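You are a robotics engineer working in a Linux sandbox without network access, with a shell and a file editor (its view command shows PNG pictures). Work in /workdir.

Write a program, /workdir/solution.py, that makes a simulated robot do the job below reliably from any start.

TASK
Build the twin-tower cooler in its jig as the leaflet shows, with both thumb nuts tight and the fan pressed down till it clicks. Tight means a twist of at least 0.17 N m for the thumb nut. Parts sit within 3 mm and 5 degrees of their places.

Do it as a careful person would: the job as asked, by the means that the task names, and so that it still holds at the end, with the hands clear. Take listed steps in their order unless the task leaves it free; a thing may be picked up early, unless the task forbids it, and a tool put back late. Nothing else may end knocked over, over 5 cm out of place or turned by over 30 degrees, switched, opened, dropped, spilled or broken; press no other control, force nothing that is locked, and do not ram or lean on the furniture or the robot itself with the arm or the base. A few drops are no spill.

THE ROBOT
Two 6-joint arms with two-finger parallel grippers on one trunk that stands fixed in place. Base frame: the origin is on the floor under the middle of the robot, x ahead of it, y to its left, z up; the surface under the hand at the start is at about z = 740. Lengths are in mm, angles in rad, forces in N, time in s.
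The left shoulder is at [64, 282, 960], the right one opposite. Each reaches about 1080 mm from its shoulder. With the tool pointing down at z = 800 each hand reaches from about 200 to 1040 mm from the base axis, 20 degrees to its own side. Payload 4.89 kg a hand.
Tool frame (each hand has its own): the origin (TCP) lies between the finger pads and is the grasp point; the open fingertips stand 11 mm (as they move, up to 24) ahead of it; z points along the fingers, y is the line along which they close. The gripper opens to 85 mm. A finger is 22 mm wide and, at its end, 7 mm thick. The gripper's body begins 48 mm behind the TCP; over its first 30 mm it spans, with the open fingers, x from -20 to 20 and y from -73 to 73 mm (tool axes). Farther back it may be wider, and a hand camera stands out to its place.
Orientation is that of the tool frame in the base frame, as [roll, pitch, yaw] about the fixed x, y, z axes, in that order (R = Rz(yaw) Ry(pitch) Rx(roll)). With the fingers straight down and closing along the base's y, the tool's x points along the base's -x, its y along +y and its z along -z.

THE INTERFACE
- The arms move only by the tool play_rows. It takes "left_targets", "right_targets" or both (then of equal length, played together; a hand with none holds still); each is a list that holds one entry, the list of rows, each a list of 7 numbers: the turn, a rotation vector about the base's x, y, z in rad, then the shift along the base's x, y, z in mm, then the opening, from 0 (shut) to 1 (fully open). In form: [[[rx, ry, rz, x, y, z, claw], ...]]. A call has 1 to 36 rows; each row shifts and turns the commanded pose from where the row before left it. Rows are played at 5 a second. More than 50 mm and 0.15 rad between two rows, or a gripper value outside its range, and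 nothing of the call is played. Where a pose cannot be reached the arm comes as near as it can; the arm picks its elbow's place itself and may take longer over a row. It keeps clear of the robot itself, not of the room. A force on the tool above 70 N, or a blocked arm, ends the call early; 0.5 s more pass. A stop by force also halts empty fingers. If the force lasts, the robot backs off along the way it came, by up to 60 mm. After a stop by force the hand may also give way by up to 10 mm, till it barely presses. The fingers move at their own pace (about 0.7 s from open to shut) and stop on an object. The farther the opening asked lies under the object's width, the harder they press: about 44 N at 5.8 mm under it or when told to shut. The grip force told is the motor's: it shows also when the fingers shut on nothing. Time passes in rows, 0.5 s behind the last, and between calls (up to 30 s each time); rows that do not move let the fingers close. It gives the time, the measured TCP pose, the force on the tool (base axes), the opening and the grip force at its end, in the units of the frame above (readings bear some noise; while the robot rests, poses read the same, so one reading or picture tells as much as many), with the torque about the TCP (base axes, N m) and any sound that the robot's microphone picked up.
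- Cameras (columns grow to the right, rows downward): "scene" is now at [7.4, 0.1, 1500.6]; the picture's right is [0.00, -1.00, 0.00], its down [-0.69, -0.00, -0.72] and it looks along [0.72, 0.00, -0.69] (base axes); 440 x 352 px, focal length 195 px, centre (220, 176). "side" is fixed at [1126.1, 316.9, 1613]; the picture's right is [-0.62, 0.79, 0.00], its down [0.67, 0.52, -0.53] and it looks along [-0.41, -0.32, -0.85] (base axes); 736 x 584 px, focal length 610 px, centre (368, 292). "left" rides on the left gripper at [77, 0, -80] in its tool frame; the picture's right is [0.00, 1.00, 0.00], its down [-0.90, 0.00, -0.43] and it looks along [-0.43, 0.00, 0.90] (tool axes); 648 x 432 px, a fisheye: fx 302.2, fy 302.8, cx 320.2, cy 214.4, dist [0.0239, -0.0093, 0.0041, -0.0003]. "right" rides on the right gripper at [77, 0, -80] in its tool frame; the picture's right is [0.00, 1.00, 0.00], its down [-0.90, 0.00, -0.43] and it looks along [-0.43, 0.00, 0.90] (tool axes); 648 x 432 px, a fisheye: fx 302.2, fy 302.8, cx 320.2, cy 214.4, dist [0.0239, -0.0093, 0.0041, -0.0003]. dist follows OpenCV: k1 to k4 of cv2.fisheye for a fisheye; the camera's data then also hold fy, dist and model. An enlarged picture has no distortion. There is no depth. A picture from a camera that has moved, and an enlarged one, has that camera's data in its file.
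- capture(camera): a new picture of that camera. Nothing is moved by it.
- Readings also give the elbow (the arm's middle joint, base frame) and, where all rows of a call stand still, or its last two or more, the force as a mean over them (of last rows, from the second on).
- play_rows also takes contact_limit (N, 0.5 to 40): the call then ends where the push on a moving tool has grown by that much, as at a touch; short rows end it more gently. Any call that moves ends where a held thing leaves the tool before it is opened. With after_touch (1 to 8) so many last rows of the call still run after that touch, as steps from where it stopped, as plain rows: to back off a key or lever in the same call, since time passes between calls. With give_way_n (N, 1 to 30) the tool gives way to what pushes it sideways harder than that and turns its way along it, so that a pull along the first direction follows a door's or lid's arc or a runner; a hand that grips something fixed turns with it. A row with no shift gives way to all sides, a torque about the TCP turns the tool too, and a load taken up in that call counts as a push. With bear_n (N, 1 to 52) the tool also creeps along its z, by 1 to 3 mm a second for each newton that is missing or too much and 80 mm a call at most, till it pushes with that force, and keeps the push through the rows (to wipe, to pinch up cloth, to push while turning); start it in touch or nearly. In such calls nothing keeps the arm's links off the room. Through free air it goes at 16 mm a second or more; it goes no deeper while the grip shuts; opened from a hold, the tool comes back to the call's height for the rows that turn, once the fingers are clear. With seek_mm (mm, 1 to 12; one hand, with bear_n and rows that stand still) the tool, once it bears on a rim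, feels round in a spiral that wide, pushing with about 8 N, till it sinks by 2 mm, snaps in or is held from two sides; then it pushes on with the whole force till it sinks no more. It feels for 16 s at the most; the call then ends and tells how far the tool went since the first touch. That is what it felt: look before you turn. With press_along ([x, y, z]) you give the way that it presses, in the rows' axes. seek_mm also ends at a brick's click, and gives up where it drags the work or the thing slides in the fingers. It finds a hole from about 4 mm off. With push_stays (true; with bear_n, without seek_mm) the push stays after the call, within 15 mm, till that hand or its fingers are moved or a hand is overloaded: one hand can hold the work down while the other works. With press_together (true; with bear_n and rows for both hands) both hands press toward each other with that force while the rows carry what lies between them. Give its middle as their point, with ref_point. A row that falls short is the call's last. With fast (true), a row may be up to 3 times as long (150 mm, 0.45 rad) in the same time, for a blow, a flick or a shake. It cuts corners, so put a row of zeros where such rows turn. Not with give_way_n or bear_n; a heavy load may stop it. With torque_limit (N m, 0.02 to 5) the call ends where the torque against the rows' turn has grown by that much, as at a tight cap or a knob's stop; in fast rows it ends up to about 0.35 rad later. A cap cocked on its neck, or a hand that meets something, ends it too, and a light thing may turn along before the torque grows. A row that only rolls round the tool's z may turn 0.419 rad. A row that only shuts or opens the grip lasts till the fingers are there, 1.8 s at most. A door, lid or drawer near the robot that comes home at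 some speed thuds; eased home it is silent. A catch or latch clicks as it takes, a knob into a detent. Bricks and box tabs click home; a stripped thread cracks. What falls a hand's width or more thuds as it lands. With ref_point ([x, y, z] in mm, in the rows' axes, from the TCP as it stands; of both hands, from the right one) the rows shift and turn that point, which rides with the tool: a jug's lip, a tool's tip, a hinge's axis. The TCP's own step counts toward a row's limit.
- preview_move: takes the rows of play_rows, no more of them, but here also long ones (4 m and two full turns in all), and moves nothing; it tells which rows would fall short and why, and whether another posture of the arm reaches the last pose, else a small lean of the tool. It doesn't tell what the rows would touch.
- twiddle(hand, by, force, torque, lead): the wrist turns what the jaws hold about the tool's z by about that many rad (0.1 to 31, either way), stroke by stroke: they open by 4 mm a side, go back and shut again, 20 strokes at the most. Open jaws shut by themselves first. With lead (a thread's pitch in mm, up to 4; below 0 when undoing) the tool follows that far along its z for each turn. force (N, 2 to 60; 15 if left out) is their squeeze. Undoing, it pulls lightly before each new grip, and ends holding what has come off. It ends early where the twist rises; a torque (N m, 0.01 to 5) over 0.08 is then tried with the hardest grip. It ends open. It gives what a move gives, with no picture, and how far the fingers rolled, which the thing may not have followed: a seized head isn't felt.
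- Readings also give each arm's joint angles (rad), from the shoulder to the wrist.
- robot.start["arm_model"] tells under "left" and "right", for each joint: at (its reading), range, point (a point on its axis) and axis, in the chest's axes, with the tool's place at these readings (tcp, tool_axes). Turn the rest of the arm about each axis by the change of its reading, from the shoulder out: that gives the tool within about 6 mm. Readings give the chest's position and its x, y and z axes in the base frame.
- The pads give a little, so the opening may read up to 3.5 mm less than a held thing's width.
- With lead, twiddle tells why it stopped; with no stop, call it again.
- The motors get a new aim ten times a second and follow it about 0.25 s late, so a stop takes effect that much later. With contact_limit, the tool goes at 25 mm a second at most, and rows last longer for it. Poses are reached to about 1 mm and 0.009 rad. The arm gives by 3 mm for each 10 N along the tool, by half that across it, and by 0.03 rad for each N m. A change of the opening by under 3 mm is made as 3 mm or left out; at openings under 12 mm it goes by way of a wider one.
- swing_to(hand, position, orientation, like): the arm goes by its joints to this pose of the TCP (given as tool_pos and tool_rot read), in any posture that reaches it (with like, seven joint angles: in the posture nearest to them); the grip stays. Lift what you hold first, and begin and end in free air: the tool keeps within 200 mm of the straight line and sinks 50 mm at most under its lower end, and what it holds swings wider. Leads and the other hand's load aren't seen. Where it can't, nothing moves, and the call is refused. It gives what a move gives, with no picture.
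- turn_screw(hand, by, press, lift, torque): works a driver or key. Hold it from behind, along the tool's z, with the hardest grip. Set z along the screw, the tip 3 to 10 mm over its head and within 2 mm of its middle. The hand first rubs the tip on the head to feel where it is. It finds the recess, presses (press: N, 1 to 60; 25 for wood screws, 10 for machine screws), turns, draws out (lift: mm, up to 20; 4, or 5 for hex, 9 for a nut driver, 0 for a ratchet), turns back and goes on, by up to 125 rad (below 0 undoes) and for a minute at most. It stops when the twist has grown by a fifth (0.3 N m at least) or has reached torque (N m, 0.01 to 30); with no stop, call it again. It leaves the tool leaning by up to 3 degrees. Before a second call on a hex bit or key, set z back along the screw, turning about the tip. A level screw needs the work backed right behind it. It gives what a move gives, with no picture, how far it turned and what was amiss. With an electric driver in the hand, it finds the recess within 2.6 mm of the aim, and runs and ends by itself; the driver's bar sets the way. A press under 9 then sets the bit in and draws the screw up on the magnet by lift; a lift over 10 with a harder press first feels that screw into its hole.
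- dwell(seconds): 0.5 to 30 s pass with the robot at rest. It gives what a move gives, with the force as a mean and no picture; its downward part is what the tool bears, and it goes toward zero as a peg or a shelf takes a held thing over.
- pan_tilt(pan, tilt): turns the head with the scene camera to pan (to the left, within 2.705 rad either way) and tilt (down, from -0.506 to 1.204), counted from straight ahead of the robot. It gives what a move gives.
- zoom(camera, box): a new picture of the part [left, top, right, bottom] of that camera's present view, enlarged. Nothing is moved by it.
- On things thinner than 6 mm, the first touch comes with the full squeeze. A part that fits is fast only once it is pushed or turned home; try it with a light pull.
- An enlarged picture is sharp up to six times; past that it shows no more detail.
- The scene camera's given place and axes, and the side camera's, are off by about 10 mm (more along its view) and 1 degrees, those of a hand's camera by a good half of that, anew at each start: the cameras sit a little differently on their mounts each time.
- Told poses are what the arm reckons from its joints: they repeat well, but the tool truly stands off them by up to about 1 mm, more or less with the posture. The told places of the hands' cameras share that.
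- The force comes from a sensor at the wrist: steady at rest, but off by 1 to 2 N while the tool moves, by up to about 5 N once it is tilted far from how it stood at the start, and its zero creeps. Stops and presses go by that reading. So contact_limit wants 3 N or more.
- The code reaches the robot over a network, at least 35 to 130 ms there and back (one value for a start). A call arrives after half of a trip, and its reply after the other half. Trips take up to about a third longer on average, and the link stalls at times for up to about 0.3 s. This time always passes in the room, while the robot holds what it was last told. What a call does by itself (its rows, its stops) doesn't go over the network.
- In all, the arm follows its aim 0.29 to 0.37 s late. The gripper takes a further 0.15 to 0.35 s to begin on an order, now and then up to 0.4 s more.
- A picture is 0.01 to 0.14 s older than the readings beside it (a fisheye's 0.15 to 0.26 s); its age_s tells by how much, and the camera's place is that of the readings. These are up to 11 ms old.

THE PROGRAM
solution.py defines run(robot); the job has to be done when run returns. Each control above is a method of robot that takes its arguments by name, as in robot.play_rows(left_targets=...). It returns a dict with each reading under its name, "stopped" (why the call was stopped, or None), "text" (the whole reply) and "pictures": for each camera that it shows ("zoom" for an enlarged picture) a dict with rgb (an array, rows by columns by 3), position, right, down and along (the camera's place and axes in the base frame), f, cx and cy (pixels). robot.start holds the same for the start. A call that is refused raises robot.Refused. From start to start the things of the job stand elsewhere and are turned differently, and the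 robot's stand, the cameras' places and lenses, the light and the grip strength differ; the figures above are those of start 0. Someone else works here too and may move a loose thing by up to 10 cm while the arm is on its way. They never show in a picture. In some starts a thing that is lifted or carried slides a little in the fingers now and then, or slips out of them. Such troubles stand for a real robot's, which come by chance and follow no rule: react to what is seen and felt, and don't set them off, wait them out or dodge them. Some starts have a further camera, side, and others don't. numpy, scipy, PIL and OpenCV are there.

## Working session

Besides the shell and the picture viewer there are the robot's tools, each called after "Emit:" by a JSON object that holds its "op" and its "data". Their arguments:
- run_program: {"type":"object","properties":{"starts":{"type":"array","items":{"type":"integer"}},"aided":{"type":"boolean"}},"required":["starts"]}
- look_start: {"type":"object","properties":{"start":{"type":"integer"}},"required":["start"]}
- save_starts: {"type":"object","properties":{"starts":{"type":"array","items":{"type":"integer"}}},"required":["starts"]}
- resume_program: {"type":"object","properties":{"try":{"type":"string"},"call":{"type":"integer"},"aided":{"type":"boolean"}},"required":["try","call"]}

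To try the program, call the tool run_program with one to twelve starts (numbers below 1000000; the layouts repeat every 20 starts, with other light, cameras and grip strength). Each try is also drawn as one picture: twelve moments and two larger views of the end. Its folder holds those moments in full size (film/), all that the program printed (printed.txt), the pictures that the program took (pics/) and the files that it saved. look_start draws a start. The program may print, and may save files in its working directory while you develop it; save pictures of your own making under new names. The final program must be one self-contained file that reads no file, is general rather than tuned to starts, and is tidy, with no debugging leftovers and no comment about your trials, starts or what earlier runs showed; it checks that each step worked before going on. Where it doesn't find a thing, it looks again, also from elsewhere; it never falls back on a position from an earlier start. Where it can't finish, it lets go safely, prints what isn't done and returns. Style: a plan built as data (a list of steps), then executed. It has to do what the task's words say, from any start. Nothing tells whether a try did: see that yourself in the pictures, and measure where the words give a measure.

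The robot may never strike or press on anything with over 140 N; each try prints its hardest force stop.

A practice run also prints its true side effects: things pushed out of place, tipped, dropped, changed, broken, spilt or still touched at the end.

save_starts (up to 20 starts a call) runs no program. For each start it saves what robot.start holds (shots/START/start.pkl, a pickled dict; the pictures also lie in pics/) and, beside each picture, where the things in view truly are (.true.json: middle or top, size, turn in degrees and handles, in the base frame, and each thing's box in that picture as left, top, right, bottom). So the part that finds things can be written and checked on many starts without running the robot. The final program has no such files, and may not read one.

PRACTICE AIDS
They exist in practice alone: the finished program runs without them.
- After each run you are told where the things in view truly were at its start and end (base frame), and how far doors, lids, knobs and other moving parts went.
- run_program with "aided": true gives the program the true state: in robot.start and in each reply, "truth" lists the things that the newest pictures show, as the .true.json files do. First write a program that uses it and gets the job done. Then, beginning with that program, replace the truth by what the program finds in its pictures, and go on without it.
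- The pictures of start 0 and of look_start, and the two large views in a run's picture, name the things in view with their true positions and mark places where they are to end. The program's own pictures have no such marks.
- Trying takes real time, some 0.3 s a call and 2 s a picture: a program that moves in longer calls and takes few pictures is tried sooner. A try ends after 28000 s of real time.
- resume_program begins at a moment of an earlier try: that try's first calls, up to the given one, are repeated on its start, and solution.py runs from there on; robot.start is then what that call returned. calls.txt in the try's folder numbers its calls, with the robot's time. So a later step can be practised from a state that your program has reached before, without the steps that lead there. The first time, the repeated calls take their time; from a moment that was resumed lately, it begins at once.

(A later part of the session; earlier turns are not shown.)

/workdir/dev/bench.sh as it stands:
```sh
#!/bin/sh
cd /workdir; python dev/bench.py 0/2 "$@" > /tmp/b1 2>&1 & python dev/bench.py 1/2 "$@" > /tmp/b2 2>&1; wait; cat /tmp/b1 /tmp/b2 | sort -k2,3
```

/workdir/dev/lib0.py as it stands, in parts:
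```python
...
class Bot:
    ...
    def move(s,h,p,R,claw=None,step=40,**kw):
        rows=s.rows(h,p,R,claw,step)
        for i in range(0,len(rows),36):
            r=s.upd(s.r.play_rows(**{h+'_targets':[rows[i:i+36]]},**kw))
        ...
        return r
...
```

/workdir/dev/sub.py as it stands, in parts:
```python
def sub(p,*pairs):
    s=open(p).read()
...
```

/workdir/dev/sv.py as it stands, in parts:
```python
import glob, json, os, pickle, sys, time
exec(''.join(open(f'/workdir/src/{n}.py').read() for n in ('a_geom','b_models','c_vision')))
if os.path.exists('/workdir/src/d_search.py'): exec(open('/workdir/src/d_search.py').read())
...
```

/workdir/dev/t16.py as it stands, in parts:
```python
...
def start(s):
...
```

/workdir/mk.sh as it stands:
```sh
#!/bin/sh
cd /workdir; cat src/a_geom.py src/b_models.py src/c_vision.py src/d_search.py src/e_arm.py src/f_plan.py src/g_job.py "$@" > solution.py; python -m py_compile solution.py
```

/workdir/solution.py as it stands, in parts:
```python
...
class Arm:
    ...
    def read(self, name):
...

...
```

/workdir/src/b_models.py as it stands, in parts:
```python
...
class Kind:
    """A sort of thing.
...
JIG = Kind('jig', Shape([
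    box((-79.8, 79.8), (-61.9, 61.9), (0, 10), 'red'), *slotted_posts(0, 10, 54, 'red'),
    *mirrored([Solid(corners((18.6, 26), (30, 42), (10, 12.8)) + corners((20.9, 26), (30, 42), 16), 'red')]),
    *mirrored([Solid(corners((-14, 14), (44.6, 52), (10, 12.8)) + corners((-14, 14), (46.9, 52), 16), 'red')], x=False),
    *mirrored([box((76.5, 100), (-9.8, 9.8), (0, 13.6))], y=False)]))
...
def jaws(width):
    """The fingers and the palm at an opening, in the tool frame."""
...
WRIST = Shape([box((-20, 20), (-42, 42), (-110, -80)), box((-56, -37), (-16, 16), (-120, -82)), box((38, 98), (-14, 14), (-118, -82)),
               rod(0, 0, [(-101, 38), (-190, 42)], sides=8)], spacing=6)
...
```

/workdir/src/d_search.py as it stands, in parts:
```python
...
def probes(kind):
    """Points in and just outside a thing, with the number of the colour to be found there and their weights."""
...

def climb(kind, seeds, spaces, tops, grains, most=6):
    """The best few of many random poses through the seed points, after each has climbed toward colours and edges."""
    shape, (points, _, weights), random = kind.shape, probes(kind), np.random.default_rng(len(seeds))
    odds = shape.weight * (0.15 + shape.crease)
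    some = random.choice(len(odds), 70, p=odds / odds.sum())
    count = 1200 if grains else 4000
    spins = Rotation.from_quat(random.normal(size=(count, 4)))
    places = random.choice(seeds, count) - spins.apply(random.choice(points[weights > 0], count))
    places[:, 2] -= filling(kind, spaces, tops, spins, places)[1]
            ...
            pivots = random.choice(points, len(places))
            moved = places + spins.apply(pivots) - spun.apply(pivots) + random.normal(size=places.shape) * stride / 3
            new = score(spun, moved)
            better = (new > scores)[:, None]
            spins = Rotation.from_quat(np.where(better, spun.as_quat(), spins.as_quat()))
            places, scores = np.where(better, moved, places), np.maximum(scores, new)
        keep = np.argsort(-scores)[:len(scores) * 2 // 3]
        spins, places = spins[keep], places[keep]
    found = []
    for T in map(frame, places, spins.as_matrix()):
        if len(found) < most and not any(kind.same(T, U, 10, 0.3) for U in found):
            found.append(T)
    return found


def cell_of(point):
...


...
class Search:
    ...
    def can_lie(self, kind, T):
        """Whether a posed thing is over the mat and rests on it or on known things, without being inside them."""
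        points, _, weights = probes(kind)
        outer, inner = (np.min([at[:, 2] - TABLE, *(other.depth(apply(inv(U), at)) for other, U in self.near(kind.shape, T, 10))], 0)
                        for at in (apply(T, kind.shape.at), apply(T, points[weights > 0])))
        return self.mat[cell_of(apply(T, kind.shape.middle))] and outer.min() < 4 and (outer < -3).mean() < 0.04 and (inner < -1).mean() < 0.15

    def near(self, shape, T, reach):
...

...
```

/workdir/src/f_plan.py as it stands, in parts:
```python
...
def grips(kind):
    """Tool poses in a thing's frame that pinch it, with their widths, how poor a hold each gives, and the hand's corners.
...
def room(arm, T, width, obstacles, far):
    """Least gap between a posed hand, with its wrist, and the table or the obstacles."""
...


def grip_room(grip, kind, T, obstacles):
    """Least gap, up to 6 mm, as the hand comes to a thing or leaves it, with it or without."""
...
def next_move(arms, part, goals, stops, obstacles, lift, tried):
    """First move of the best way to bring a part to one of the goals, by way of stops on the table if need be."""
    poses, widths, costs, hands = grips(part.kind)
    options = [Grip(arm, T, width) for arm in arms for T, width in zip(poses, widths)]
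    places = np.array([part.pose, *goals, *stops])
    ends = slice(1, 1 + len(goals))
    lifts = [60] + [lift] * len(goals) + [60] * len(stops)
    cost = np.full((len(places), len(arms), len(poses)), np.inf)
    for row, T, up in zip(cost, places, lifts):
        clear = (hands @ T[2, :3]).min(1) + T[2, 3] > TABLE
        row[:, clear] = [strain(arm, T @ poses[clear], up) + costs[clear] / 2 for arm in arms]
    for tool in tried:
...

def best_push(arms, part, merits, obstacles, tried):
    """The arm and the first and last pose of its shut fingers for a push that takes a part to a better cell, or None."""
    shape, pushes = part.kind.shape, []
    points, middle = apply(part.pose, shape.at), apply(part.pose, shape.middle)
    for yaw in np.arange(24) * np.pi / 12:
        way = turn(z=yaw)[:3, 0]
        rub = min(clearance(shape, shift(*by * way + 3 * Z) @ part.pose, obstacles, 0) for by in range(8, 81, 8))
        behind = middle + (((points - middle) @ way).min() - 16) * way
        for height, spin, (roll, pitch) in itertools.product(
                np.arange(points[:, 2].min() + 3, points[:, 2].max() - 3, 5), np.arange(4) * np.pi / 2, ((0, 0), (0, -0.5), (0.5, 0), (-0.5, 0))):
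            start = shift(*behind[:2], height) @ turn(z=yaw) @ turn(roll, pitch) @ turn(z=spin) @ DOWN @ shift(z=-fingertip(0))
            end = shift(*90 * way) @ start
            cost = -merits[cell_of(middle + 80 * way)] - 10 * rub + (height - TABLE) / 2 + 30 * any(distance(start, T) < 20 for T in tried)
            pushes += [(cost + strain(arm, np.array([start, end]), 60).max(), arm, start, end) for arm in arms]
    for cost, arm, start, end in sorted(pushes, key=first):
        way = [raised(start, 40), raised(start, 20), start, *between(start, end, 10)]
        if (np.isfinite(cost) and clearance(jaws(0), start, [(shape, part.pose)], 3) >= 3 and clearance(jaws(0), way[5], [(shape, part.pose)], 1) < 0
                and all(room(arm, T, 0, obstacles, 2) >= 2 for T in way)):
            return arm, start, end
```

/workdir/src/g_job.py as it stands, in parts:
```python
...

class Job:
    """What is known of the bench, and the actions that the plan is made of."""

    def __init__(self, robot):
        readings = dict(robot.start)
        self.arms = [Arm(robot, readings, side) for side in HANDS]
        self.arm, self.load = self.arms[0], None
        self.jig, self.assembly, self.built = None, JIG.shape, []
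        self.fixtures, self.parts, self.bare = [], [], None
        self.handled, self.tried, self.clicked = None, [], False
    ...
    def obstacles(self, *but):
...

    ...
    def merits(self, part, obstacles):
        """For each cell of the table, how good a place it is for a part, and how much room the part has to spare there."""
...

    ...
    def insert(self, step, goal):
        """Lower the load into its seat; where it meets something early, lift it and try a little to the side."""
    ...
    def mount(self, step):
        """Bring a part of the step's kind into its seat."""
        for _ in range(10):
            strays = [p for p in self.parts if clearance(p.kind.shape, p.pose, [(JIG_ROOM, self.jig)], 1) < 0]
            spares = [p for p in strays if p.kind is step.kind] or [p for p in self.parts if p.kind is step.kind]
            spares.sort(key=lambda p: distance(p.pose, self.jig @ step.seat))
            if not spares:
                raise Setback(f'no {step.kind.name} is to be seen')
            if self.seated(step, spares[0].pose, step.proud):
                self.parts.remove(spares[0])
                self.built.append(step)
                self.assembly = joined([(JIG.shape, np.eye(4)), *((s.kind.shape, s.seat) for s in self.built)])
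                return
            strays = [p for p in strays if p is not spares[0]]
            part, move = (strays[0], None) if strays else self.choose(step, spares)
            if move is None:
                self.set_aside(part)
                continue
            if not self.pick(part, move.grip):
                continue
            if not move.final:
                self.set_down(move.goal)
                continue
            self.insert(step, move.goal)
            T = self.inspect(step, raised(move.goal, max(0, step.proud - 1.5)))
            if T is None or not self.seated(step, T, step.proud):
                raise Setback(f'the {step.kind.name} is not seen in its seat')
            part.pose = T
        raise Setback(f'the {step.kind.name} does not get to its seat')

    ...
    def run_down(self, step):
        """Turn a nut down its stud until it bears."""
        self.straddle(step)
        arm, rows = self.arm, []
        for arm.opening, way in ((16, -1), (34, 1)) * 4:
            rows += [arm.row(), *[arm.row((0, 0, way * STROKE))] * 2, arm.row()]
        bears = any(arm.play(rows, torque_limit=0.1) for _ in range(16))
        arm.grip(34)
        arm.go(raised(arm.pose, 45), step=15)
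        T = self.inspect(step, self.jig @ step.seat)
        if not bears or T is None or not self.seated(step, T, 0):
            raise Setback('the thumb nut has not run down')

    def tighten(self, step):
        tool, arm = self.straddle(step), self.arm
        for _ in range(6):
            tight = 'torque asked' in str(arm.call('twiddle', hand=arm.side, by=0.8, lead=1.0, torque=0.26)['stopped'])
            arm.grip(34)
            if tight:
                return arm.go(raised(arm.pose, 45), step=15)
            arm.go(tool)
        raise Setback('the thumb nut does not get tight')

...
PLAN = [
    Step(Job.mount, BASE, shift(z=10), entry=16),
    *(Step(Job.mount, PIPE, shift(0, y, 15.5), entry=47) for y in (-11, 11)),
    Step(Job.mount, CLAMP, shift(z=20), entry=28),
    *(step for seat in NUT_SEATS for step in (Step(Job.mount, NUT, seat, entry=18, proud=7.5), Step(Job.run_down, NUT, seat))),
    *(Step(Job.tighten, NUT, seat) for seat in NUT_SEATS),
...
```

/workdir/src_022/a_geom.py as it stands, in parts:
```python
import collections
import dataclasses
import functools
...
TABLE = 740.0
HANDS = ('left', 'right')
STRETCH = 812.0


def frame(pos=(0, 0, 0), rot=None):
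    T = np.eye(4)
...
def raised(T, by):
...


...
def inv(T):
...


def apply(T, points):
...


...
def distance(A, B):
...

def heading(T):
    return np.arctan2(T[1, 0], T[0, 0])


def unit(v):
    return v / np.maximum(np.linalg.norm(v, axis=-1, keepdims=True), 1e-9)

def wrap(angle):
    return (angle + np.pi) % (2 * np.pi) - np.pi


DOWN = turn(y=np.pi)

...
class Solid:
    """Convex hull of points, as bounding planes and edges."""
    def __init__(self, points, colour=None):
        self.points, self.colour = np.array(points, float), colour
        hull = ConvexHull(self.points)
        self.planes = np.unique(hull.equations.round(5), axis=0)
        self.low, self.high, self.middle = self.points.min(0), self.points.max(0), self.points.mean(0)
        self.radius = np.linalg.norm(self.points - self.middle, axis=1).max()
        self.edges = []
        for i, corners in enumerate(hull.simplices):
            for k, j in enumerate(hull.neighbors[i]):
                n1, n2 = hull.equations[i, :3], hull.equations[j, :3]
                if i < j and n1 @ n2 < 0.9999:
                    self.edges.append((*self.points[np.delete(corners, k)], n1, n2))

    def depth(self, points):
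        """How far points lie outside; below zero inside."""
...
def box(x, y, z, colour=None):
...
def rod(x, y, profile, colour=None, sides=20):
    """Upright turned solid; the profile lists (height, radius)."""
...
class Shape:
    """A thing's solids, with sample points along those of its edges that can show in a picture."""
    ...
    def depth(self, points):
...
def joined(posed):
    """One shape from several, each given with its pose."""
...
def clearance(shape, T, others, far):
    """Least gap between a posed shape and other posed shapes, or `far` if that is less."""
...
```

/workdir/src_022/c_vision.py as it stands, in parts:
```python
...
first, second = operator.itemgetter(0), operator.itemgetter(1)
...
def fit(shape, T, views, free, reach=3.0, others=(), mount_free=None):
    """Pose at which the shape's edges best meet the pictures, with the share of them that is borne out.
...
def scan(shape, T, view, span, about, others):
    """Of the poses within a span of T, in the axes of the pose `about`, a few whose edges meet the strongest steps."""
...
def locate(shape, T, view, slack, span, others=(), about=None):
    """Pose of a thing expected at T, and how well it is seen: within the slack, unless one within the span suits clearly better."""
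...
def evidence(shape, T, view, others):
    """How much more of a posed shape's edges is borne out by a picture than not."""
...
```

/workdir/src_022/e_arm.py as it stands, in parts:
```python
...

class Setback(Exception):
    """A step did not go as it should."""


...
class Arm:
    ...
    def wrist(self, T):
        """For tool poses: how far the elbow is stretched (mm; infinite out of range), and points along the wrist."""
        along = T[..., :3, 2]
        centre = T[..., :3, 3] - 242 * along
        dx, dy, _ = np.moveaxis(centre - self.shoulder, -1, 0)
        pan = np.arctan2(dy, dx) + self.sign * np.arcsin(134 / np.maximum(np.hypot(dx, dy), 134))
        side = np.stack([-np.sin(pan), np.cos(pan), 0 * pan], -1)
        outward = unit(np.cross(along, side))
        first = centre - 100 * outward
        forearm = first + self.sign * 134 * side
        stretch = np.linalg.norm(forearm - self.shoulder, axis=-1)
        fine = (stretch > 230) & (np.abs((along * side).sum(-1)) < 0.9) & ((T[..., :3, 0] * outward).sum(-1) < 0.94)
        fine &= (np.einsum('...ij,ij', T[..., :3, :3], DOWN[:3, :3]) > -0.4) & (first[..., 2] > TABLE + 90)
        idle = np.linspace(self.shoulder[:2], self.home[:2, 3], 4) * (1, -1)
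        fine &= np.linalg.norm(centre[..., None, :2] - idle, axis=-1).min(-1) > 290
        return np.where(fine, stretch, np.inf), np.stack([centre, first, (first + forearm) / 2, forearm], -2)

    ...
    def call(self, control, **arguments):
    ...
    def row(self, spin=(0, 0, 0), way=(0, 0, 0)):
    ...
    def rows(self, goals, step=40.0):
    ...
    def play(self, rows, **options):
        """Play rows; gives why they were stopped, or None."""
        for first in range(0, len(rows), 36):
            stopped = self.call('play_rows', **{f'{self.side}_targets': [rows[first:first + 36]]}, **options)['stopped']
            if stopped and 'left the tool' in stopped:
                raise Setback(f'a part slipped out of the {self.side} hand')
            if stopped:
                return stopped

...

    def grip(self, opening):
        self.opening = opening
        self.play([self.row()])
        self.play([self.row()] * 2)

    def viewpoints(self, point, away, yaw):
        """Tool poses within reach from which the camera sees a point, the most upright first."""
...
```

```bash
cd /workdir; ./mk.sh; python -m pyflakes solution.py 2>&1 | head; python -m pycodestyle --max-line-length=130 solution.py 2>&1 | head -5; awk 'length>130' solution.py | wc -l; awk 'length>120' solution.py | wc -l; wc solution.py; python - <<'E'
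import ast,re,collections
s=open('/workdir/solution.py').read()
t=ast.parse(s)
names=[n.name for n in ast.walk(t) if isinstance(n,(ast.FunctionDef,ast.ClassDef))]+[x.id for n in t.body if isinstance(n,ast.Assign) for tg in n.targets for x in ast.walk(tg) if isinstance(x,ast.Name)]
for n in set(names):
    if len(re.findall(r'\b'+n+r'\b',s))<2: print('unused',n)
attrs=collections.Counter((n.attr,type(n.ctx).__name__) for n in ast.walk(t) if isinstance(n,ast.Attribute))
for (a,c) in attrs:
    if c=='Store' and not attrs[(a,'Load')]: print('attr unused',a)
E
cat dev/dbg.py dev/dbg2.py
```

```text
python3.13: No module named pyflakes
python3.13: No module named pycodestyle
24
72
 1631 10804 84484 solution.py
unused wrap
unused heading
import pickle, time
np.set_printoptions(precision=2,suppress=True,linewidth=170)
def overlay(shape,T,view,others=(),im=None):
    if im is None: im=np.ascontiguousarray(view.picture['rgb']).copy()
    e=Edges(shape,T,view,1,others)
    if len(e.local):
        m,t=e.match(T,0.2)
        for (u,v),tt in zip(e.uv,t):
            cv2.circle(im,(int(u*16),int(v*16)),16,(0,255,255) if tt>0.5 else (255,0,255),-1,cv2.LINE_AA,4)
    return im
NPIC=[0]
def show(tag,view,*posed):
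    im=None
    for i,(s,T) in enumerate(posed): im=overlay(s,T,view,posed[:i]+posed[i+1:],im)
    NPIC[0]+=1; cv2.imwrite(f'v{NPIC[0]:03d}_{tag.replace(" ","_")}.jpg',im[:,:,::-1])
def P6(T): return f'{T[:3,3]} {np.degrees(Rotation.from_matrix(T[:3,:3]).as_rotvec())}'
LOG=open('log.txt','a')
def log(*a): print(*a,file=LOG,flush=True)
_call=Arm.call; TRUTH=set()
def call(self,control,**a):
    t=time.time(); r=_call(self,control,**a)
    opts={k:v for k,v in a.items() if not k.endswith('targets')}; n=len(a.get(self.side+'_targets',[[]])[0])
    tr=r.get('truth') or []
    for th in (tr.get('things',[]) if isinstance(tr,dict) else tr) if control=='zoom' else []:
        try: TRUTH.add(f"{th['name'][-5:]}{[round(v) for v in th['centre']]}t{th['tilt']}".replace(',',''))
        except Exception: pass
    if control!='zoom':
        log(f'  [{r.get("time_s")}] {self.side[0]} {control[:4]} n={n} {opts or ""} -> {stance(self.pose)[3:].round(1)} {np.degrees(stance(self.pose)[:3]).round(1)} F{self.read("contact_force")} M{self.read("ft_torque")[2]} w{self.width} g{self.read("grasp_force")}',(r['stopped'] or '')[:90],{k:v for k,v in r.items() if not k.startswith(('left_','right_','chest','head','text','time_s','stopped','pictures','truth')) and 'joints allow' not in k} or '')
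    return r
Arm.call=call
NAME={id(k.shape):k.name for k in (JIG,BASE,PIPE,CLAMP,NUT,PACK,COVER,FAN,HOLDER,REST,LEAFLET)}
import sys
JOB=[None]
_fit=fit
def fit(shape,T,views,free,reach=3.0,others=(),mount_free=None):
    U,q=_fit(shape,T,views,free,reach,others,mount_free)
    f=sys._getframe(1); caller=f.f_code.co_name
    if caller in('<genexpr>','<listcomp>'): caller=f.f_back.f_code.co_name
    if caller=='locate': QS.append(round(float(q),2))
    elif caller!='refined':
        m=apply(U,shape.middle)-apply(T,shape.middle); nm=NAME.get(id(shape),'asm')
        if caller=='over': show(caller+'_'+nm,views[0],(shape,U))
        log(f'    fit {caller} {nm} q={q:.2f} moved {m.round(1)} {np.degrees(turn_between(T,U)).round(1)}',f'pic {NPIC[0]}' if caller=='over' else '')
    return U,q
QS=[]
_locate=locate
def locate(shape,T,view,slack,span,others=(),about=None):
    QS.clear(); t=time.time()
    U,q=_locate(shape,T,view,slack,span,others,about)
    caller=sys._getframe(1).f_code.co_name; nm=NAME.get(id(shape),'asm'); m=apply(U,shape.middle)-apply(T,shape.middle)
    show(caller+'_'+nm,view,(shape,U),*[o for o in others if id(o[0]) not in NAME or o[0] is JIG.shape])
    log(f'    locate {caller} {nm} q={q:.2f} {QS} moved {m.round(1)} {np.degrees(turn_between(T,U)).round(1)} pic {NPIC[0]} {time.time()-t:.1f}s')
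    pic=dict(view.picture); pic['rgb']=cv2.imencode('.jpg',np.asarray(pic['rgb']),[cv2.IMWRITE_JPEG_QUALITY,98,cv2.IMWRITE_JPEG_SAMPLING_FACTOR,cv2.IMWRITE_JPEG_SAMPLING_FACTOR_444])[1]
    pickle.dump(dict(caller=caller,name=nm,T=T,U=U,q=q,pic=pic,mount=view.mount,tool=view.tool,width=round(JOB[0].arm.width),slack=slack,span=span,about=about,
        others=[(NAME.get(id(s),'asm'),V) for s,V in others],built=[PLAN.index(s) for s in JOB[0].built]),open(f'loc{NPIC[0]:03d}.pkl','wb'))
    return U,q
def traced(name):
    f=getattr(Job,name)
    def g(self,*a,**k):
        JOB[0]=self
        t=time.time(); what=[x.kind.name for x in a if hasattr(x,'kind')]
        log(f'> {name}',*what)
        if name=='survey': TRUTH.clear()
        before=[(x.kind.name,x.pose) for x in a[1]] if name=='take_stock' else 0
        try: r=f(self,*a,**k)
        except Setback as e:
            if not hasattr(e,'told'): log('!! SETBACK',e); e.told=1
            raise
        if name=='take_stock':
            log('  stock',*[f'{t.kind.name[-5:]}{apply(t.pose,t.kind.shape.middle).round().astype(int)}t{np.degrees(np.arccos(t.pose[2,2].clip(-1,1))):.0f}' for t in self.fixtures+self.parts],'DOUBTS',[d.round() for d in r[0]],'MISSING'*(not r[1]),f'{time.time()-t:.0f}s')
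            NPIC[0]+=1
            pickle.dump(dict(views=[dict(pic={**v.picture,'rgb':cv2.imencode('.jpg',np.asarray(v.picture['rgb']),[cv2.IMWRITE_JPEG_QUALITY,98,cv2.IMWRITE_JPEG_SAMPLING_FACTOR,cv2.IMWRITE_JPEG_SAMPLING_FACTOR_444])[1]},side=[x.side for x in self.arms if x.mount is v.mount][0],pose=v.tool,mount=v.mount,width=round(2*v.fingers.solids[0].low[1])) for v in a[0]],before=before,jig=self.jig,built=[PLAN.index(s) for s in self.built]),open(f'stock{NPIC[0]:03d}.pkl','wb'))
        if name=='survey' and TRUTH: log('  truth',*sorted(TRUTH))
        if name=='calibrate': pickle.dump(dict(jig=self.jig,mounts=[x.mount for x in self.arms],offsets=[x.offset for x in self.arms],eyes=[x.eye for x in self.arms]),open('cal.pkl','wb'))
        return r
    g.__name__=name
    setattr(Job,name,g)
    for s in PLAN:
        if s.action is f: s.action=g
for n in 'survey calibrate take_stock pick set_down insert set_aside recover mount run_down tighten press'.split(): traced(n)
_nm=next_move
def next_move(arms,part,goals,stops,obstacles,lift,tried):
    t=time.time(); m=_nm(arms,part,goals,stops,obstacles,lift,tried)
    log('  plan',part.kind.name,m and f'{m.grip.arm.side} w{m.grip.width} from {stance(part.pose@m.grip.pose)[3:].round()} {np.degrees(stance(part.pose@m.grip.pose)[:3]).round()} to {stance(m.goal@m.grip.pose)[3:].round(1)} {np.degrees(stance(m.goal@m.grip.pose)[:3]).round()} final={m.final}',f'{time.time()-t:.1f}s')
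    return m
```

```bash
cd /workdir; awk 'length>130 {print FILENAME":"FNR": "$0}' src/*.py; grep -ln "heading(\|wrap(" dev/*.py | head; ls runs/00*start0/pics 2>/dev/null | head -20; ls pics | head
```

```text
src/b_models.py:80:     [*((at, axis, 8) for at in corners((-46, 46), 0, (82, 50)) for axis in (X, Y)), ((0, 0, 4), Y, 8), ((0, 0, 4), Z, 8)], downs=[Y])
src/b_models.py:88:     [box((-25, 25), (-27.6, 27.6), (0, 30), 'fins')], [mark for y in (-11, 11) for mark in ring((0, y, 30), 5.7) + ring((0, y, 0), 5.7, -Z)]),
src/b_models.py:101: LEAFLET = Kind('leaflet', Shape([Solid(corners((-210, 210), (-96.5, 96.5), 0) + corners((-210, 210), 38.5, 265), 'print')], spacing=6), turns=1)
src/b_models.py:121: WRIST = Shape([box((-20, 20), (-42, 42), (-110, -80)), box((-56, -37), (-16, 16), (-120, -82)), box((38, 98), (-14, 14), (-118, -82)),
src/c_vision.py:185:     """Pose of a thing expected at T, and how well it is seen: within the slack, unless one within the span suits clearly better."""
src/c_vision.py:189:     fits = [fit(shape, U, [view], axes * np.maximum(slack, span / 6), 1.6, others) for U in scan(shape, T, view, span, about, others)]
src/d_search.py:130:         soft = [(view, cv2.GaussianBlur(steps, (0, 0), blur * scale) * np.float32(np.hypot(1, 0.8 * blur * scale))) for view, scale, steps in grains]
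src/d_search.py:198:             like.update({c: np.maximum(image, after / 0.8) if c == 'green' else image * (1 - after) / (1 - before) for c, image in like.items()})
src/d_search.py:256:         usable = [(view.picture['f'] / np.linalg.norm(view.pose[:3, 3] - place), view, like) for view, like in zip(self.views, self.like)
src/d_search.py:287:         outer, inner = (np.min([at[:, 2] - TABLE, *(other.depth(apply(inv(U), at)) for other, U in self.near(kind.shape, T, 10))], 0)
src/d_search.py:289:         return self.mat[cell_of(apply(T, kind.shape.middle))] and outer.min() < 4 and (outer < -3).mean() < 0.04 and (inner < -1).mean() < 0.15
src/d_search.py:345:             pool, count = [(q, U) for q, U in pool if clearance(kind.shape, U, [(kind.shape, T)], 0) >= 0 or self.can_lie(kind, U)], count - 1
src/f_plan.py:31:             if clearance(jaws(width + 2), T, [(kind.shape, np.eye(4))], 1) > 0.3 and clearance(WRIST, T, [(kind.shape, np.eye(4))], 3) >= 3:
src/f_plan.py:121:                 np.arange(points[:, 2].min() + 3, points[:, 2].max() - 3, 5), np.arange(4) * np.pi / 2, ((0, 0), (0, -0.5), (0.5, 0), (-0.5, 0))):
src/f_plan.py:124:             cost = -merits[cell_of(middle + 80 * way)] - 10 * rub + (height - TABLE) / 2 + 30 * any(distance(start, T) < 20 for T in tried)
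src/f_plan.py:128:         if (np.isfinite(cost) and clearance(jaws(0), start, [(shape, part.pose)], 3) >= 3 and clearance(jaws(0), way[5], [(shape, part.pose)], 1) < 0
src/g_job.py:58:             tool = next((T for T in self.arm.viewpoints(middle, away, yaw) if room(self.arm, T, 85, self.obstacles(), 25) >= 25), None)
src/g_job.py:98:             seats = [self.jig @ raised(step.seat, up) for step in steps if step.kind is kind for up in np.arange(0, step.entry, 12)]
src/g_job.py:171:                 apply(T @ U, shape.points)[:, 2].min() > TABLE + 55 and clearance(shape, T @ U, obstacles, 15) >= 15 for shape, U in moving)
src/g_job.py:195:         part.pose = max([T, *(T @ twin for twin in part.kind.twins)], key=lambda U: evidence(shape, U, view, others) + 3 * (U is T))
src/g_job.py:280:             if other is not part and min(grip_room(move.grip, part.kind, T, [(other.kind.shape, other.pose)]) for T in (part.pose, move.goal)) < 1:
src/g_job.py:322:         shape, rest = step.kind.shape, joined([(JIG.shape, np.eye(4)), *((s.kind.shape, s.seat) for s in self.built if s.seat is not step.seat)])
src/g_job.py:326:             U, quality = locate(shape, jig @ inv(self.jig) @ T, view, [0.7, 0.7, 0.4, 0.005, 0.005, 0.02], [5, 5, 12, 0, 0, 0], [(rest, jig)])
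src/g_job.py:426:         self.clicked |= any('snap' in str(arm.call('play_rows', **{f'{arm.side}_targets': [[arm.row()] * 10]}, bear_n=force).get('heard'))
dev/exp1.py
dev/meas.py
dev/sv.py
dev/t1.py
dev/t10.py
runs/002_start0/pics:
000_left.json
000_left.png
000_right.json
000_right.png
000_scene.json
000_scene.png
000_side.json
000_side.png
001_zoom.json
001_zoom.png
002_zoom.json
002_zoom.png
003_zoom.json
003_zoom.png
004_zoom.json
004_zoom.png
005_zoom.json
005_zoom.png
006_zoom.json
```

```bash
cd /workdir; cp -r src src_023pre; python - <<'E'
import sys; sys.path.insert(0,'dev')
from sub import sub
sub('src/a_geom.py',
("import collections\nimport dataclasses",'''"""Builds the twin-tower cooler in its jig.

The job is the list PLAN at the end of this file. Things are found by fitting their shapes to pictures from the
hand cameras, and each part is seen in the fingers and then in its seat before the next step begins. After a
setback the table is looked over afresh and the step is taken again.
"""
import collections
import dataclasses'''),
("def heading(T):\n    return np.arctan2(T[1, 0], T[0, 0])\n\n\n",""),
("def wrap(angle):\n    return (angle + np.pi) % (2 * np.pi) - np.pi\n\n\n",""),
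("HANDS = ('left', 'right')\nSTRETCH = 812.0\n",""),
("for i, corners in enumerate(hull.simplices):","for i, triangle in enumerate(hull.simplices):"),
("np.delete(corners, k)","np.delete(triangle, k)"))
sub('src/b_models.py',
("""((0, 0, 4), Y, 8), ((0, 0, 4), Z, 8)], downs=[Y])""","""((0, 0, 4), Y, 8), ((0, 0, 4), Z, 8)],
    downs=[Y])"""),
("""(0, 30), 'fins')], [mark for""","""(0, 30), 'fins')],
    [mark for"""),
("""LEAFLET = Kind('leaflet', Shape([Solid(""","""LEAFLET = Kind('leaflet', Shape([
    Solid("""),
("""WRIST = Shape([box((-20, 20), (-42, 42), (-110, -80)), box((-56, -37), (-16, 16), (-120, -82)), box((38, 98), (-14, 14), (-118, -82)),
               rod(""","""WRIST = Shape([box((-20, 20), (-42, 42), (-110, -80)), box((-56, -37), (-16, 16), (-120, -82)),
               box((38, 98), (-14, 14), (-118, -82)), rod("""))
sub('src/c_vision.py',
('''    """Pose of a thing expected at T, and how well it is seen: within the slack, unless one within the span suits clearly better."""''',
'''    """Pose of a thing expected at T, and how well it is seen.

    The pose lies within the slack, unless one within the wider span suits the picture clearly better.
    """'''),
("""    fits = [fit(shape, U, [view], axes * np.maximum(slack, span / 6), 1.6, others) for U in scan(shape, T, view, span, about, others)]
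""","""    fits = [fit(shape, U, [view], axes * np.maximum(slack, span / 6), 1.6, others)
            for U in scan(shape, T, view, span, about, others)]
"""))
sub('src/d_search.py',
("""        soft = [(view, cv2.GaussianBlur(steps, (0, 0), blur * scale) * np.float32(np.hypot(1, 0.8 * blur * scale))) for view, scale, steps in grains]
        soft = [(view, steps / np.maximum(1, np.linalg.norm(steps, axis=2, keepdims=True) / 0.8)) for view, steps in soft]
""","""        soft = [(view, softened(steps, blur * scale)) for view, scale, steps in grains]
"""),
("""def climb(kind""",'''def softened(steps, blur):
    """The steps of a view, blurred by so many pixels but kept about as strong."""
    steps = cv2.GaussianBlur(steps, (0, 0), blur) * np.float32(np.hypot(1, 0.8 * blur))
    return steps / np.maximum(1, np.linalg.norm(steps, axis=2, keepdims=True) / 0.8)


def climb(kind'''),
("""            like.update({c: np.maximum(image, after / 0.8) if c == 'green' else image * (1 - after) / (1 - before) for c, image in like.items()})
""","""            for colour, image in like.items():
                like[colour] = np.maximum(image, after / 0.8) if colour == 'green' else image * (1 - after) / (1 - before)
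"""),
("""view, like) for view, like in zip(self.views, self.like)
                  if""","""view, like)
                  for view, like in zip(self.views, self.like)
                  if"""),
("""        points, _, weights = probes(kind)
        outer, inner = (np.min([at[:, 2] - TABLE, *(other.depth(apply(inv(U), at)) for other, U in self.near(kind.shape, T, 10))], 0)
                        for at in (apply(T, kind.shape.at), apply(T, points[weights > 0])))
        return self.mat[cell_of(apply(T, kind.shape.middle))] and outer.min() < 4 and (outer < -3).mean() < 0.04 and (inner < -1).mean() < 0.15
""","""        (points, _, weights), near = probes(kind), self.near(kind.shape, T, 10)
        outer, inner = (np.min([at[:, 2] - TABLE, *(other.depth(apply(inv(U), at)) for other, U in near)], 0)
                        for at in (apply(T, kind.shape.at), apply(T, points[weights > 0])))
        over_mat = self.mat[cell_of(apply(T, kind.shape.middle))]
        return over_mat and outer.min() < 4 and (outer < -3).mean() < 0.04 and (inner < -1).mean() < 0.15
"""),
("""            pool, count = [(q, U) for q, U in pool if clearance(kind.shape, U, [(kind.shape, T)], 0) >= 0 or self.can_lie(kind, U)], count - 1
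""","""            pool = [(q, U) for q, U in pool if clearance(kind.shape, U, [(kind.shape, T)], 0) >= 0 or self.can_lie(kind, U)]
            count -= 1
"""))
sub('src/e_arm.py',
("class Setback(Exception):","HANDS = ('left', 'right')\nSTRETCH = 812.0\n\n\nclass Setback(Exception):"),
("""        first = centre - 100 * outward
        forearm = first + self.sign * 134 * side""","""        bend = centre - 100 * outward
        forearm = bend + self.sign * 134 * side"""),
("(first[..., 2] > TABLE + 90)","(bend[..., 2] > TABLE + 90)"),
("np.stack([centre, first, (first + forearm) / 2, forearm], -2)","np.stack([centre, bend, (bend + forearm) / 2, forearm], -2)"),
("""        for first in range(0, len(rows), 36):
            stopped = self.call('play_rows', **{f'{self.side}_targets': [rows[first:first + 36]]}, **options)['stopped']""",
"""        for n in range(0, len(rows), 36):
            stopped = self.call('play_rows', **{f'{self.side}_targets': [rows[n:n + 36]]}, **options)['stopped']"""),
("""    def grip(self, opening):""",'''    def bear(self, force):
        """Push along the fingers with a force for two seconds; gives what was heard."""
        return str(self.call('play_rows', **{f'{self.side}_targets': [[self.row()] * 10]}, bear_n=force).get('heard'))

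    def grip(self, opening):'''))
sub('src/f_plan.py',
("""    found = []
    for (point""","""    found, itself = [], [(kind.shape, np.eye(4))]
    for (point"""),
("""clearance(jaws(width + 2), T, [(kind.shape, np.eye(4))], 1) > 0.3 and clearance(WRIST, T, [(kind.shape, np.eye(4))], 3) >= 3""",
 """clearance(jaws(width + 2), T, itself, 1) > 0.3 and clearance(WRIST, T, itself, 3) >= 3"""),
("""    poses, widths, costs, hands = grips(part.kind)
""","""    if not goals:
        return None
    poses, widths, costs, hands = grips(part.kind)
"""),
("\n\n\n\n\ndef best_push","\n\n\ndef best_push"),
("""    shape, pushes = part.kind.shape, []
    points, middle = apply(part.pose, shape.at), apply(part.pose, shape.middle)
""","""    shape, itself, pushes = part.kind.shape, [(part.kind.shape, part.pose)], []
    points, middle = apply(part.pose, shape.at), apply(part.pose, shape.middle)
    heights, leans = np.arange(points[:, 2].min() + 3, points[:, 2].max() - 3, 5), ((0, 0), (0, -0.5), (0.5, 0), (-0.5, 0))
"""),
("""        for height, spin, (roll, pitch) in itertools.product(
                np.arange(points[:, 2].min() + 3, points[:, 2].max() - 3, 5), np.arange(4) * np.pi / 2, ((0, 0), (0, -0.5), (0.5, 0), (-0.5, 0))):
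""","""        for height, spin, (roll, pitch) in itertools.product(heights, np.arange(4) * np.pi / 2, leans):
"""),
("""            cost = -merits[cell_of(middle + 80 * way)] - 10 * rub + (height - TABLE) / 2 + 30 * any(distance(start, T) < 20 for T in tried)
""","""            again = any(distance(start, T) < 20 for T in tried)
            cost = -merits[cell_of(middle + 80 * way)] - 10 * rub + (height - TABLE) / 2 + 30 * again
"""),
("""clearance(jaws(0), start, [(shape, part.pose)], 3) >= 3 and clearance(jaws(0), way[5], [(shape, part.pose)], 1) < 0""",
 """clearance(jaws(0), start, itself, 3) >= 3 and clearance(jaws(0), way[5], itself, 1) < 0"""))
sub('src/g_job.py',
("""            tool = next((T for T in self.arm.viewpoints(middle, away, yaw) if room(self.arm, T, 85, self.obstacles(), 25) >= 25), None)
""","""            tools = self.arm.viewpoints(middle, away, yaw)
            tool = next((T for T in tools if room(self.arm, T, 85, self.obstacles(), 25) >= 25), None)
"""),
("""            seats = [self.jig @ raised(step.seat, up) for step in steps if step.kind is kind for up in np.arange(0, step.entry, 12)]
""","""            seats = [self.jig @ raised(s.seat, up) for s in steps if s.kind is kind for up in np.arange(0, s.entry, 12)]
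"""),
("""                apply(T @ U, shape.points)[:, 2].min() > TABLE + 55 and clearance(shape, T @ U, obstacles, 15) >= 15 for shape, U in moving)
""","""                apply(T @ U, shape.points)[:, 2].min() > TABLE + 55 and clearance(shape, T @ U, obstacles, 15) >= 15
                for shape, U in moving)
"""),
("""        part.pose = max([T, *(T @ twin for twin in part.kind.twins)], key=lambda U: evidence(shape, U, view, others) + 3 * (U is T))
""","""        twins = [T @ twin for twin in part.kind.twins]
        part.pose = max([T, *twins], key=lambda U: evidence(shape, U, view, others) + 3 * (U is T))
"""),
("""            if other is not part and min(grip_room(move.grip, part.kind, T, [(other.kind.shape, other.pose)]) for T in (part.pose, move.goal)) < 1:
""","""            gaps = (grip_room(move.grip, part.kind, T, [(other.kind.shape, other.pose)]) for T in (part.pose, move.goal))
            if other is not part and min(gaps) < 1:
"""),
("""        shape, rest = step.kind.shape, joined([(JIG.shape, np.eye(4)), *((s.kind.shape, s.seat) for s in self.built if s.seat is not step.seat)])
""","""        shape, rest = step.kind.shape, assembled(s for s in self.built if s.seat is not step.seat)
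"""),
("""                self.assembly = joined([(JIG.shape, np.eye(4)), *((s.kind.shape, s.seat) for s in self.built)])
""","""                self.assembly = assembled(self.built)
"""),
("""class Job:
""",'''def assembled(steps):
    """The shape of the jig with the parts of these steps in their seats."""
    return joined([(JIG.shape, np.eye(4)), *((step.kind.shape, step.seat) for step in steps)])


class Job:
'''),
("""            U, quality = locate(shape, jig @ inv(self.jig) @ T, view, [0.7, 0.7, 0.4, 0.005, 0.005, 0.02], [5, 5, 12, 0, 0, 0], [(rest, jig)])
""","""            slack, span = [0.7, 0.7, 0.4, 0.005, 0.005, 0.02], [5, 5, 12, 0, 0, 0]
            U, quality = locate(shape, jig @ inv(self.jig) @ T, view, slack, span, [(rest, jig)])
"""),
("""        self.clicked |= any('snap' in str(arm.call('play_rows', **{f'{arm.side}_targets': [[arm.row()] * 10]}, bear_n=force).get('heard'))
                            for force in (15, 30, 42, 52))
""","""        self.clicked |= any('snap' in arm.bear(force) for force in (15, 30, 42, 52))
"""),
("""        for arm.opening, way in ((16, -1), (34, 1)) * 4:
""","""        for opening, way in ((16, -1), (34, 1)) * 4:
            arm.opening = opening
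"""),
("""    def tighten(self, step):
""",'''    def tighten(self, step):
        """Twist a nut that bears until it holds the torque."""
'''))
import glob
files=['a_geom','b_models','c_vision','d_search','e_arm','f_plan','g_job']
for n in files:
    p=f'src/{n}.py'; s=open(p).read().strip('\n')+'\n'
    if n!='g_job': s+='\n\n'
    open(p,'w').write(s)
E
cat >> dev/sv.py <<'E'
def heading(T): return np.arctan2(T[1, 0], T[0, 0])
def wrap(angle): return (angle + np.pi) % (2 * np.pi) - np.pi
E
./mk.sh; awk 'length>130' solution.py | wc -l; python - <<'E'
import re
s=open('/workdir/solution.py').read()
print([s[:m.start()].count('\n') for m in re.finditer(r'\n{4,}',s)], [s[:m.start()].count('\n') for m in re.finditer(r'[ \t]+\n',s)])
print([l for l in s.splitlines() if '#' in l])
E
grep -n "heading\|wrap(" dev/dbg.py dev/dbg2.py dev/drop.py; cat dev/dbg2.py | head -20; cat dev/t16.py | head -30
```

```text
0
[] []
['# ---------------------------------------------------------------- poses (4 x 4, mm and rad)', '# ---------------------------------------------------------------- shapes made of convex solids', '# ---------------------------------------------------------------- the things; origin under their middle', '# ---------------------------------------------------------------- pictures and edge fitting', '# ---------------------------------------------------------------- finding things by colour and outline', '# ---------------------------------------------------------------- the arms', '# ---------------------------------------------------------------- choosing grips', '# ---------------------------------------------------------------- the job', '    # -------- knowing where things are', '    # -------- moving about', '    # -------- handling parts', '    # -------- the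 actions']
NAME={id(k.shape):k.name for k in (JIG,BASE,PIPE,CLAMP,NUT,PACK,COVER,FAN,HOLDER,REST,LEAFLET)}
import sys
JOB=[None]
_fit=fit
def fit(shape,T,views,free,reach=3.0,others=(),mount_free=None):
    U,q=_fit(shape,T,views,free,reach,others,mount_free)
    f=sys._getframe(1); caller=f.f_code.co_name
    if caller in('<genexpr>','<listcomp>'): caller=f.f_back.f_code.co_name
    if caller=='locate': QS.append(round(float(q),2))
    elif caller!='refined':
        m=apply(U,shape.middle)-apply(T,shape.middle); nm=NAME.get(id(shape),'asm')
        if caller=='over': show(caller+'_'+nm,views[0],(shape,U))
        log(f'    fit {caller} {nm} q={q:.2f} moved {m.round(1)} {np.degrees(turn_between(T,U)).round(1)}',f'pic {NPIC[0]}' if caller=='over' else '')
    return U,q
QS=[]
_locate=locate
def locate(shape,T,view,slack,span,others=(),about=None):
    QS.clear(); t=time.time()
    U,q=_locate(shape,T,view,slack,span,others,about)
    caller=sys._getframe(1).f_code.co_name; nm=NAME.get(id(shape),'asm'); m=apply(U,shape.middle)-apply(T,shape.middle)
# planner dry run: t16.py normal STARTS | rests START
import sys
__name__='x'; exec(open('/workdir/dev/t9.py').read())
def fake(J):
    def pick(part,grip):
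        J.load=Load(part,grip,None); T=part.pose@grip.pose
        print(f' | {grip.arm.side[0]} w{grip.width} {desc(T)} tip{apply(T,jaws(grip.width).points)[:,2].min()-TABLE:.1f}',end=''); return True
    def down(goal): J.load.part.pose=goal; print(f' -> STOP {desc(goal@J.load.grip.pose)} up{goal[2,2]:.1f}',end='')
    def ins(step,goal): J.load.part.pose=goal; print(f' -> {desc(goal@J.load.grip.pose)}',end='')
    J.pick,J.set_down,J.insert,J.inspect=pick,down,ins,lambda step,T:T
def start(s):
    J,V=load(sorted(glob.glob(f'/workdir/runs/*_start{s}/stock001.pkl'))[-1]); J.take_stock(V,[]); fake(J); return J
def do(J,st):
    t=time.time()
    try: J.mount(st)
    except Setback as e: print(' SETBACK',e,end=''); J.built.append(st)
    print(f' {time.time()-t:.1f}s')
if sys.argv[1]=='normal':
    for k in (BASE,PIPE,CLAMP,NUT,PACK,COVER,FAN): t=time.time(); print(k.name,len(grips(k)[0]),round(time.time()-t,1),end='; ')
    for s in sys.argv[2:]:
        J=start(s); print('start',s)
        for st in PLAN:
            if st.action is Job.mount: print(st.kind.name[-5:],end=''); do(J,st)
else:
    import copy
    J=start(sys.argv[2]); rng=np.random.default_rng(int(sys.argv[2])); seen=set()
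    for st in PLAN:
        if st.action is not Job.mount: continue
        last=[s for s in PLAN if s.kind is st.kind and s.action is Job.mount][-1] is st
        if last:
```

View /workdir/runs/002_start0/pics/001_zoom.png

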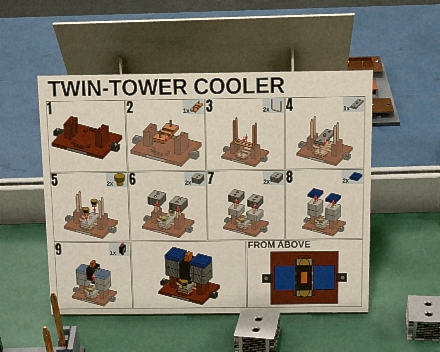

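```bash
cd /workdir; ls runs | head -12; ls runs/001_start0/pics 2>/dev/null | head -40; (python dev/t16.py normal 304 | cut -c1-200) 2>&1 | tail -16; dev/bench.sh 020/214,022/311
```

```text
002_start0
003_start6
004_start0
005_start0
006_start19
007_start19
009_start19
010_start19
011_start19
012_start19
013_start19
014_start100
grooved base 1382 1.1; heat pipe 2180 2.0; clamp block 1752 0.9; thumb nut 2016 0.7; fin pack 1440 0.5; tower cover 864 0.2; fan 656 0.4; start 304
 base | r w72 [661 -59 768] tilt0 yaw38 tip12.1 -> [830  -1 778] tilt0 yaw90 0.6s
 pipe | l w8 [801 275 841] tilt1 yaw5 tip76.6 -> [841  45 850] tilt0 yaw-0 0.4s
 pipe | l w8 [866 281 842] tilt1 yaw6 tip77.6 -> [819  45 850] tilt0 yaw-0 0.4s
block | r w8 [683  51 776] tilt0 yaw-86 tip11.2 -> [830  -1 795] tilt0 yaw-90 1.3s
b nut | r w23.6 [917 -46 776] tilt15 yaw29 tip9.6 -> [792  -1 805] tilt15 yaw-0 1.7s
b nut | r w23.6 [966 -30 772] tilt30 yaw25 tip5.1 -> STOP [693  -4 772] tilt30 yaw29 up1.0 | r w23.6 [700   0 773] tilt0 yaw0 tip9.0 -> [863  -1 803] tilt0 yaw90 14.8s
 pack | r w50 [ 932 -119  770] tilt15 yaw89 tip6.7 -> [827  45 823] tilt15 yaw-0 0.8s
 pack | r w50 [ 802 -165  767] tilt0 yaw45 tip6.0 -> [830 -47 821] tilt0 yaw-0 1.2s
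 pack | l w50 [ 641 -183  768] tilt0 yaw-89 tip6.7 -> [830  45 851] tilt0 yaw-0 1.2s
 pack | r w50 [ 991 -255  770] tilt15 yaw58 tip6.3 -> [827 -47 853] tilt15 yaw-0 0.9s
cover | r w50 [ 763 -320  766] tilt15 yaw-1 tip2.5 -> [825  45 879] tilt15 yaw-0 0.9s
cover | r w50 [ 764 -437  766] tilt0 yaw-61 tip4.6 -> [830 -47 879] tilt0 yaw-0 1.0s
fan | l w26.0 [604 210 788] tilt53 yaw-45 tip19.9 -> [830   9 883] tilt30 yaw88 1.0s
ok   020/214 016 pipe 8 v 0.59(q0.61 t83 d1) 0.50(q0.53 t27 d86) 37s
ok   022/311 066 fan 8 v 0.51(q0.67 t1 d3) 0.33(q0.48 t21 d7) 29s
```

```bash
cd /workdir; ./mk.sh; rm -rf src_023; cp -r src src_023; cp solution.py dev/solution_023.py; md5sum solution.py; tail -22 solution.py; df -h /workdir | tail -1
```

```text
1ac9ac613d661e32e4a6729870349043  solution.py


def run(robot):
    job, done, setbacks, informed = Job(robot), 0, 0, False
    while done < len(PLAN) and setbacks < 6:
        try:
            if not informed:
                job.recover()
                job.survey()
                informed = True
            PLAN[done].action(job, PLAN[done])
            done, setbacks = done + 1, 0
        except (Setback, robot.Refused) as setback:
            print(f'Setback: {setback}')
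            setbacks, informed = setbacks + 1, False
    try:
        job.recover()
        job.use(None)
    except (Setback, robot.Refused) as setback:
        print(f'The hands could not be parked: {setback}')
    left = dict.fromkeys(f'{step.action.__name__.replace("_", " ")} {step.kind.name}' for step in PLAN[done:])
    print('Not done: ' + ', '.join(left) if left else 'The cooler is built.')
/dev/vda        252G  8.7G   73G  11% /
```

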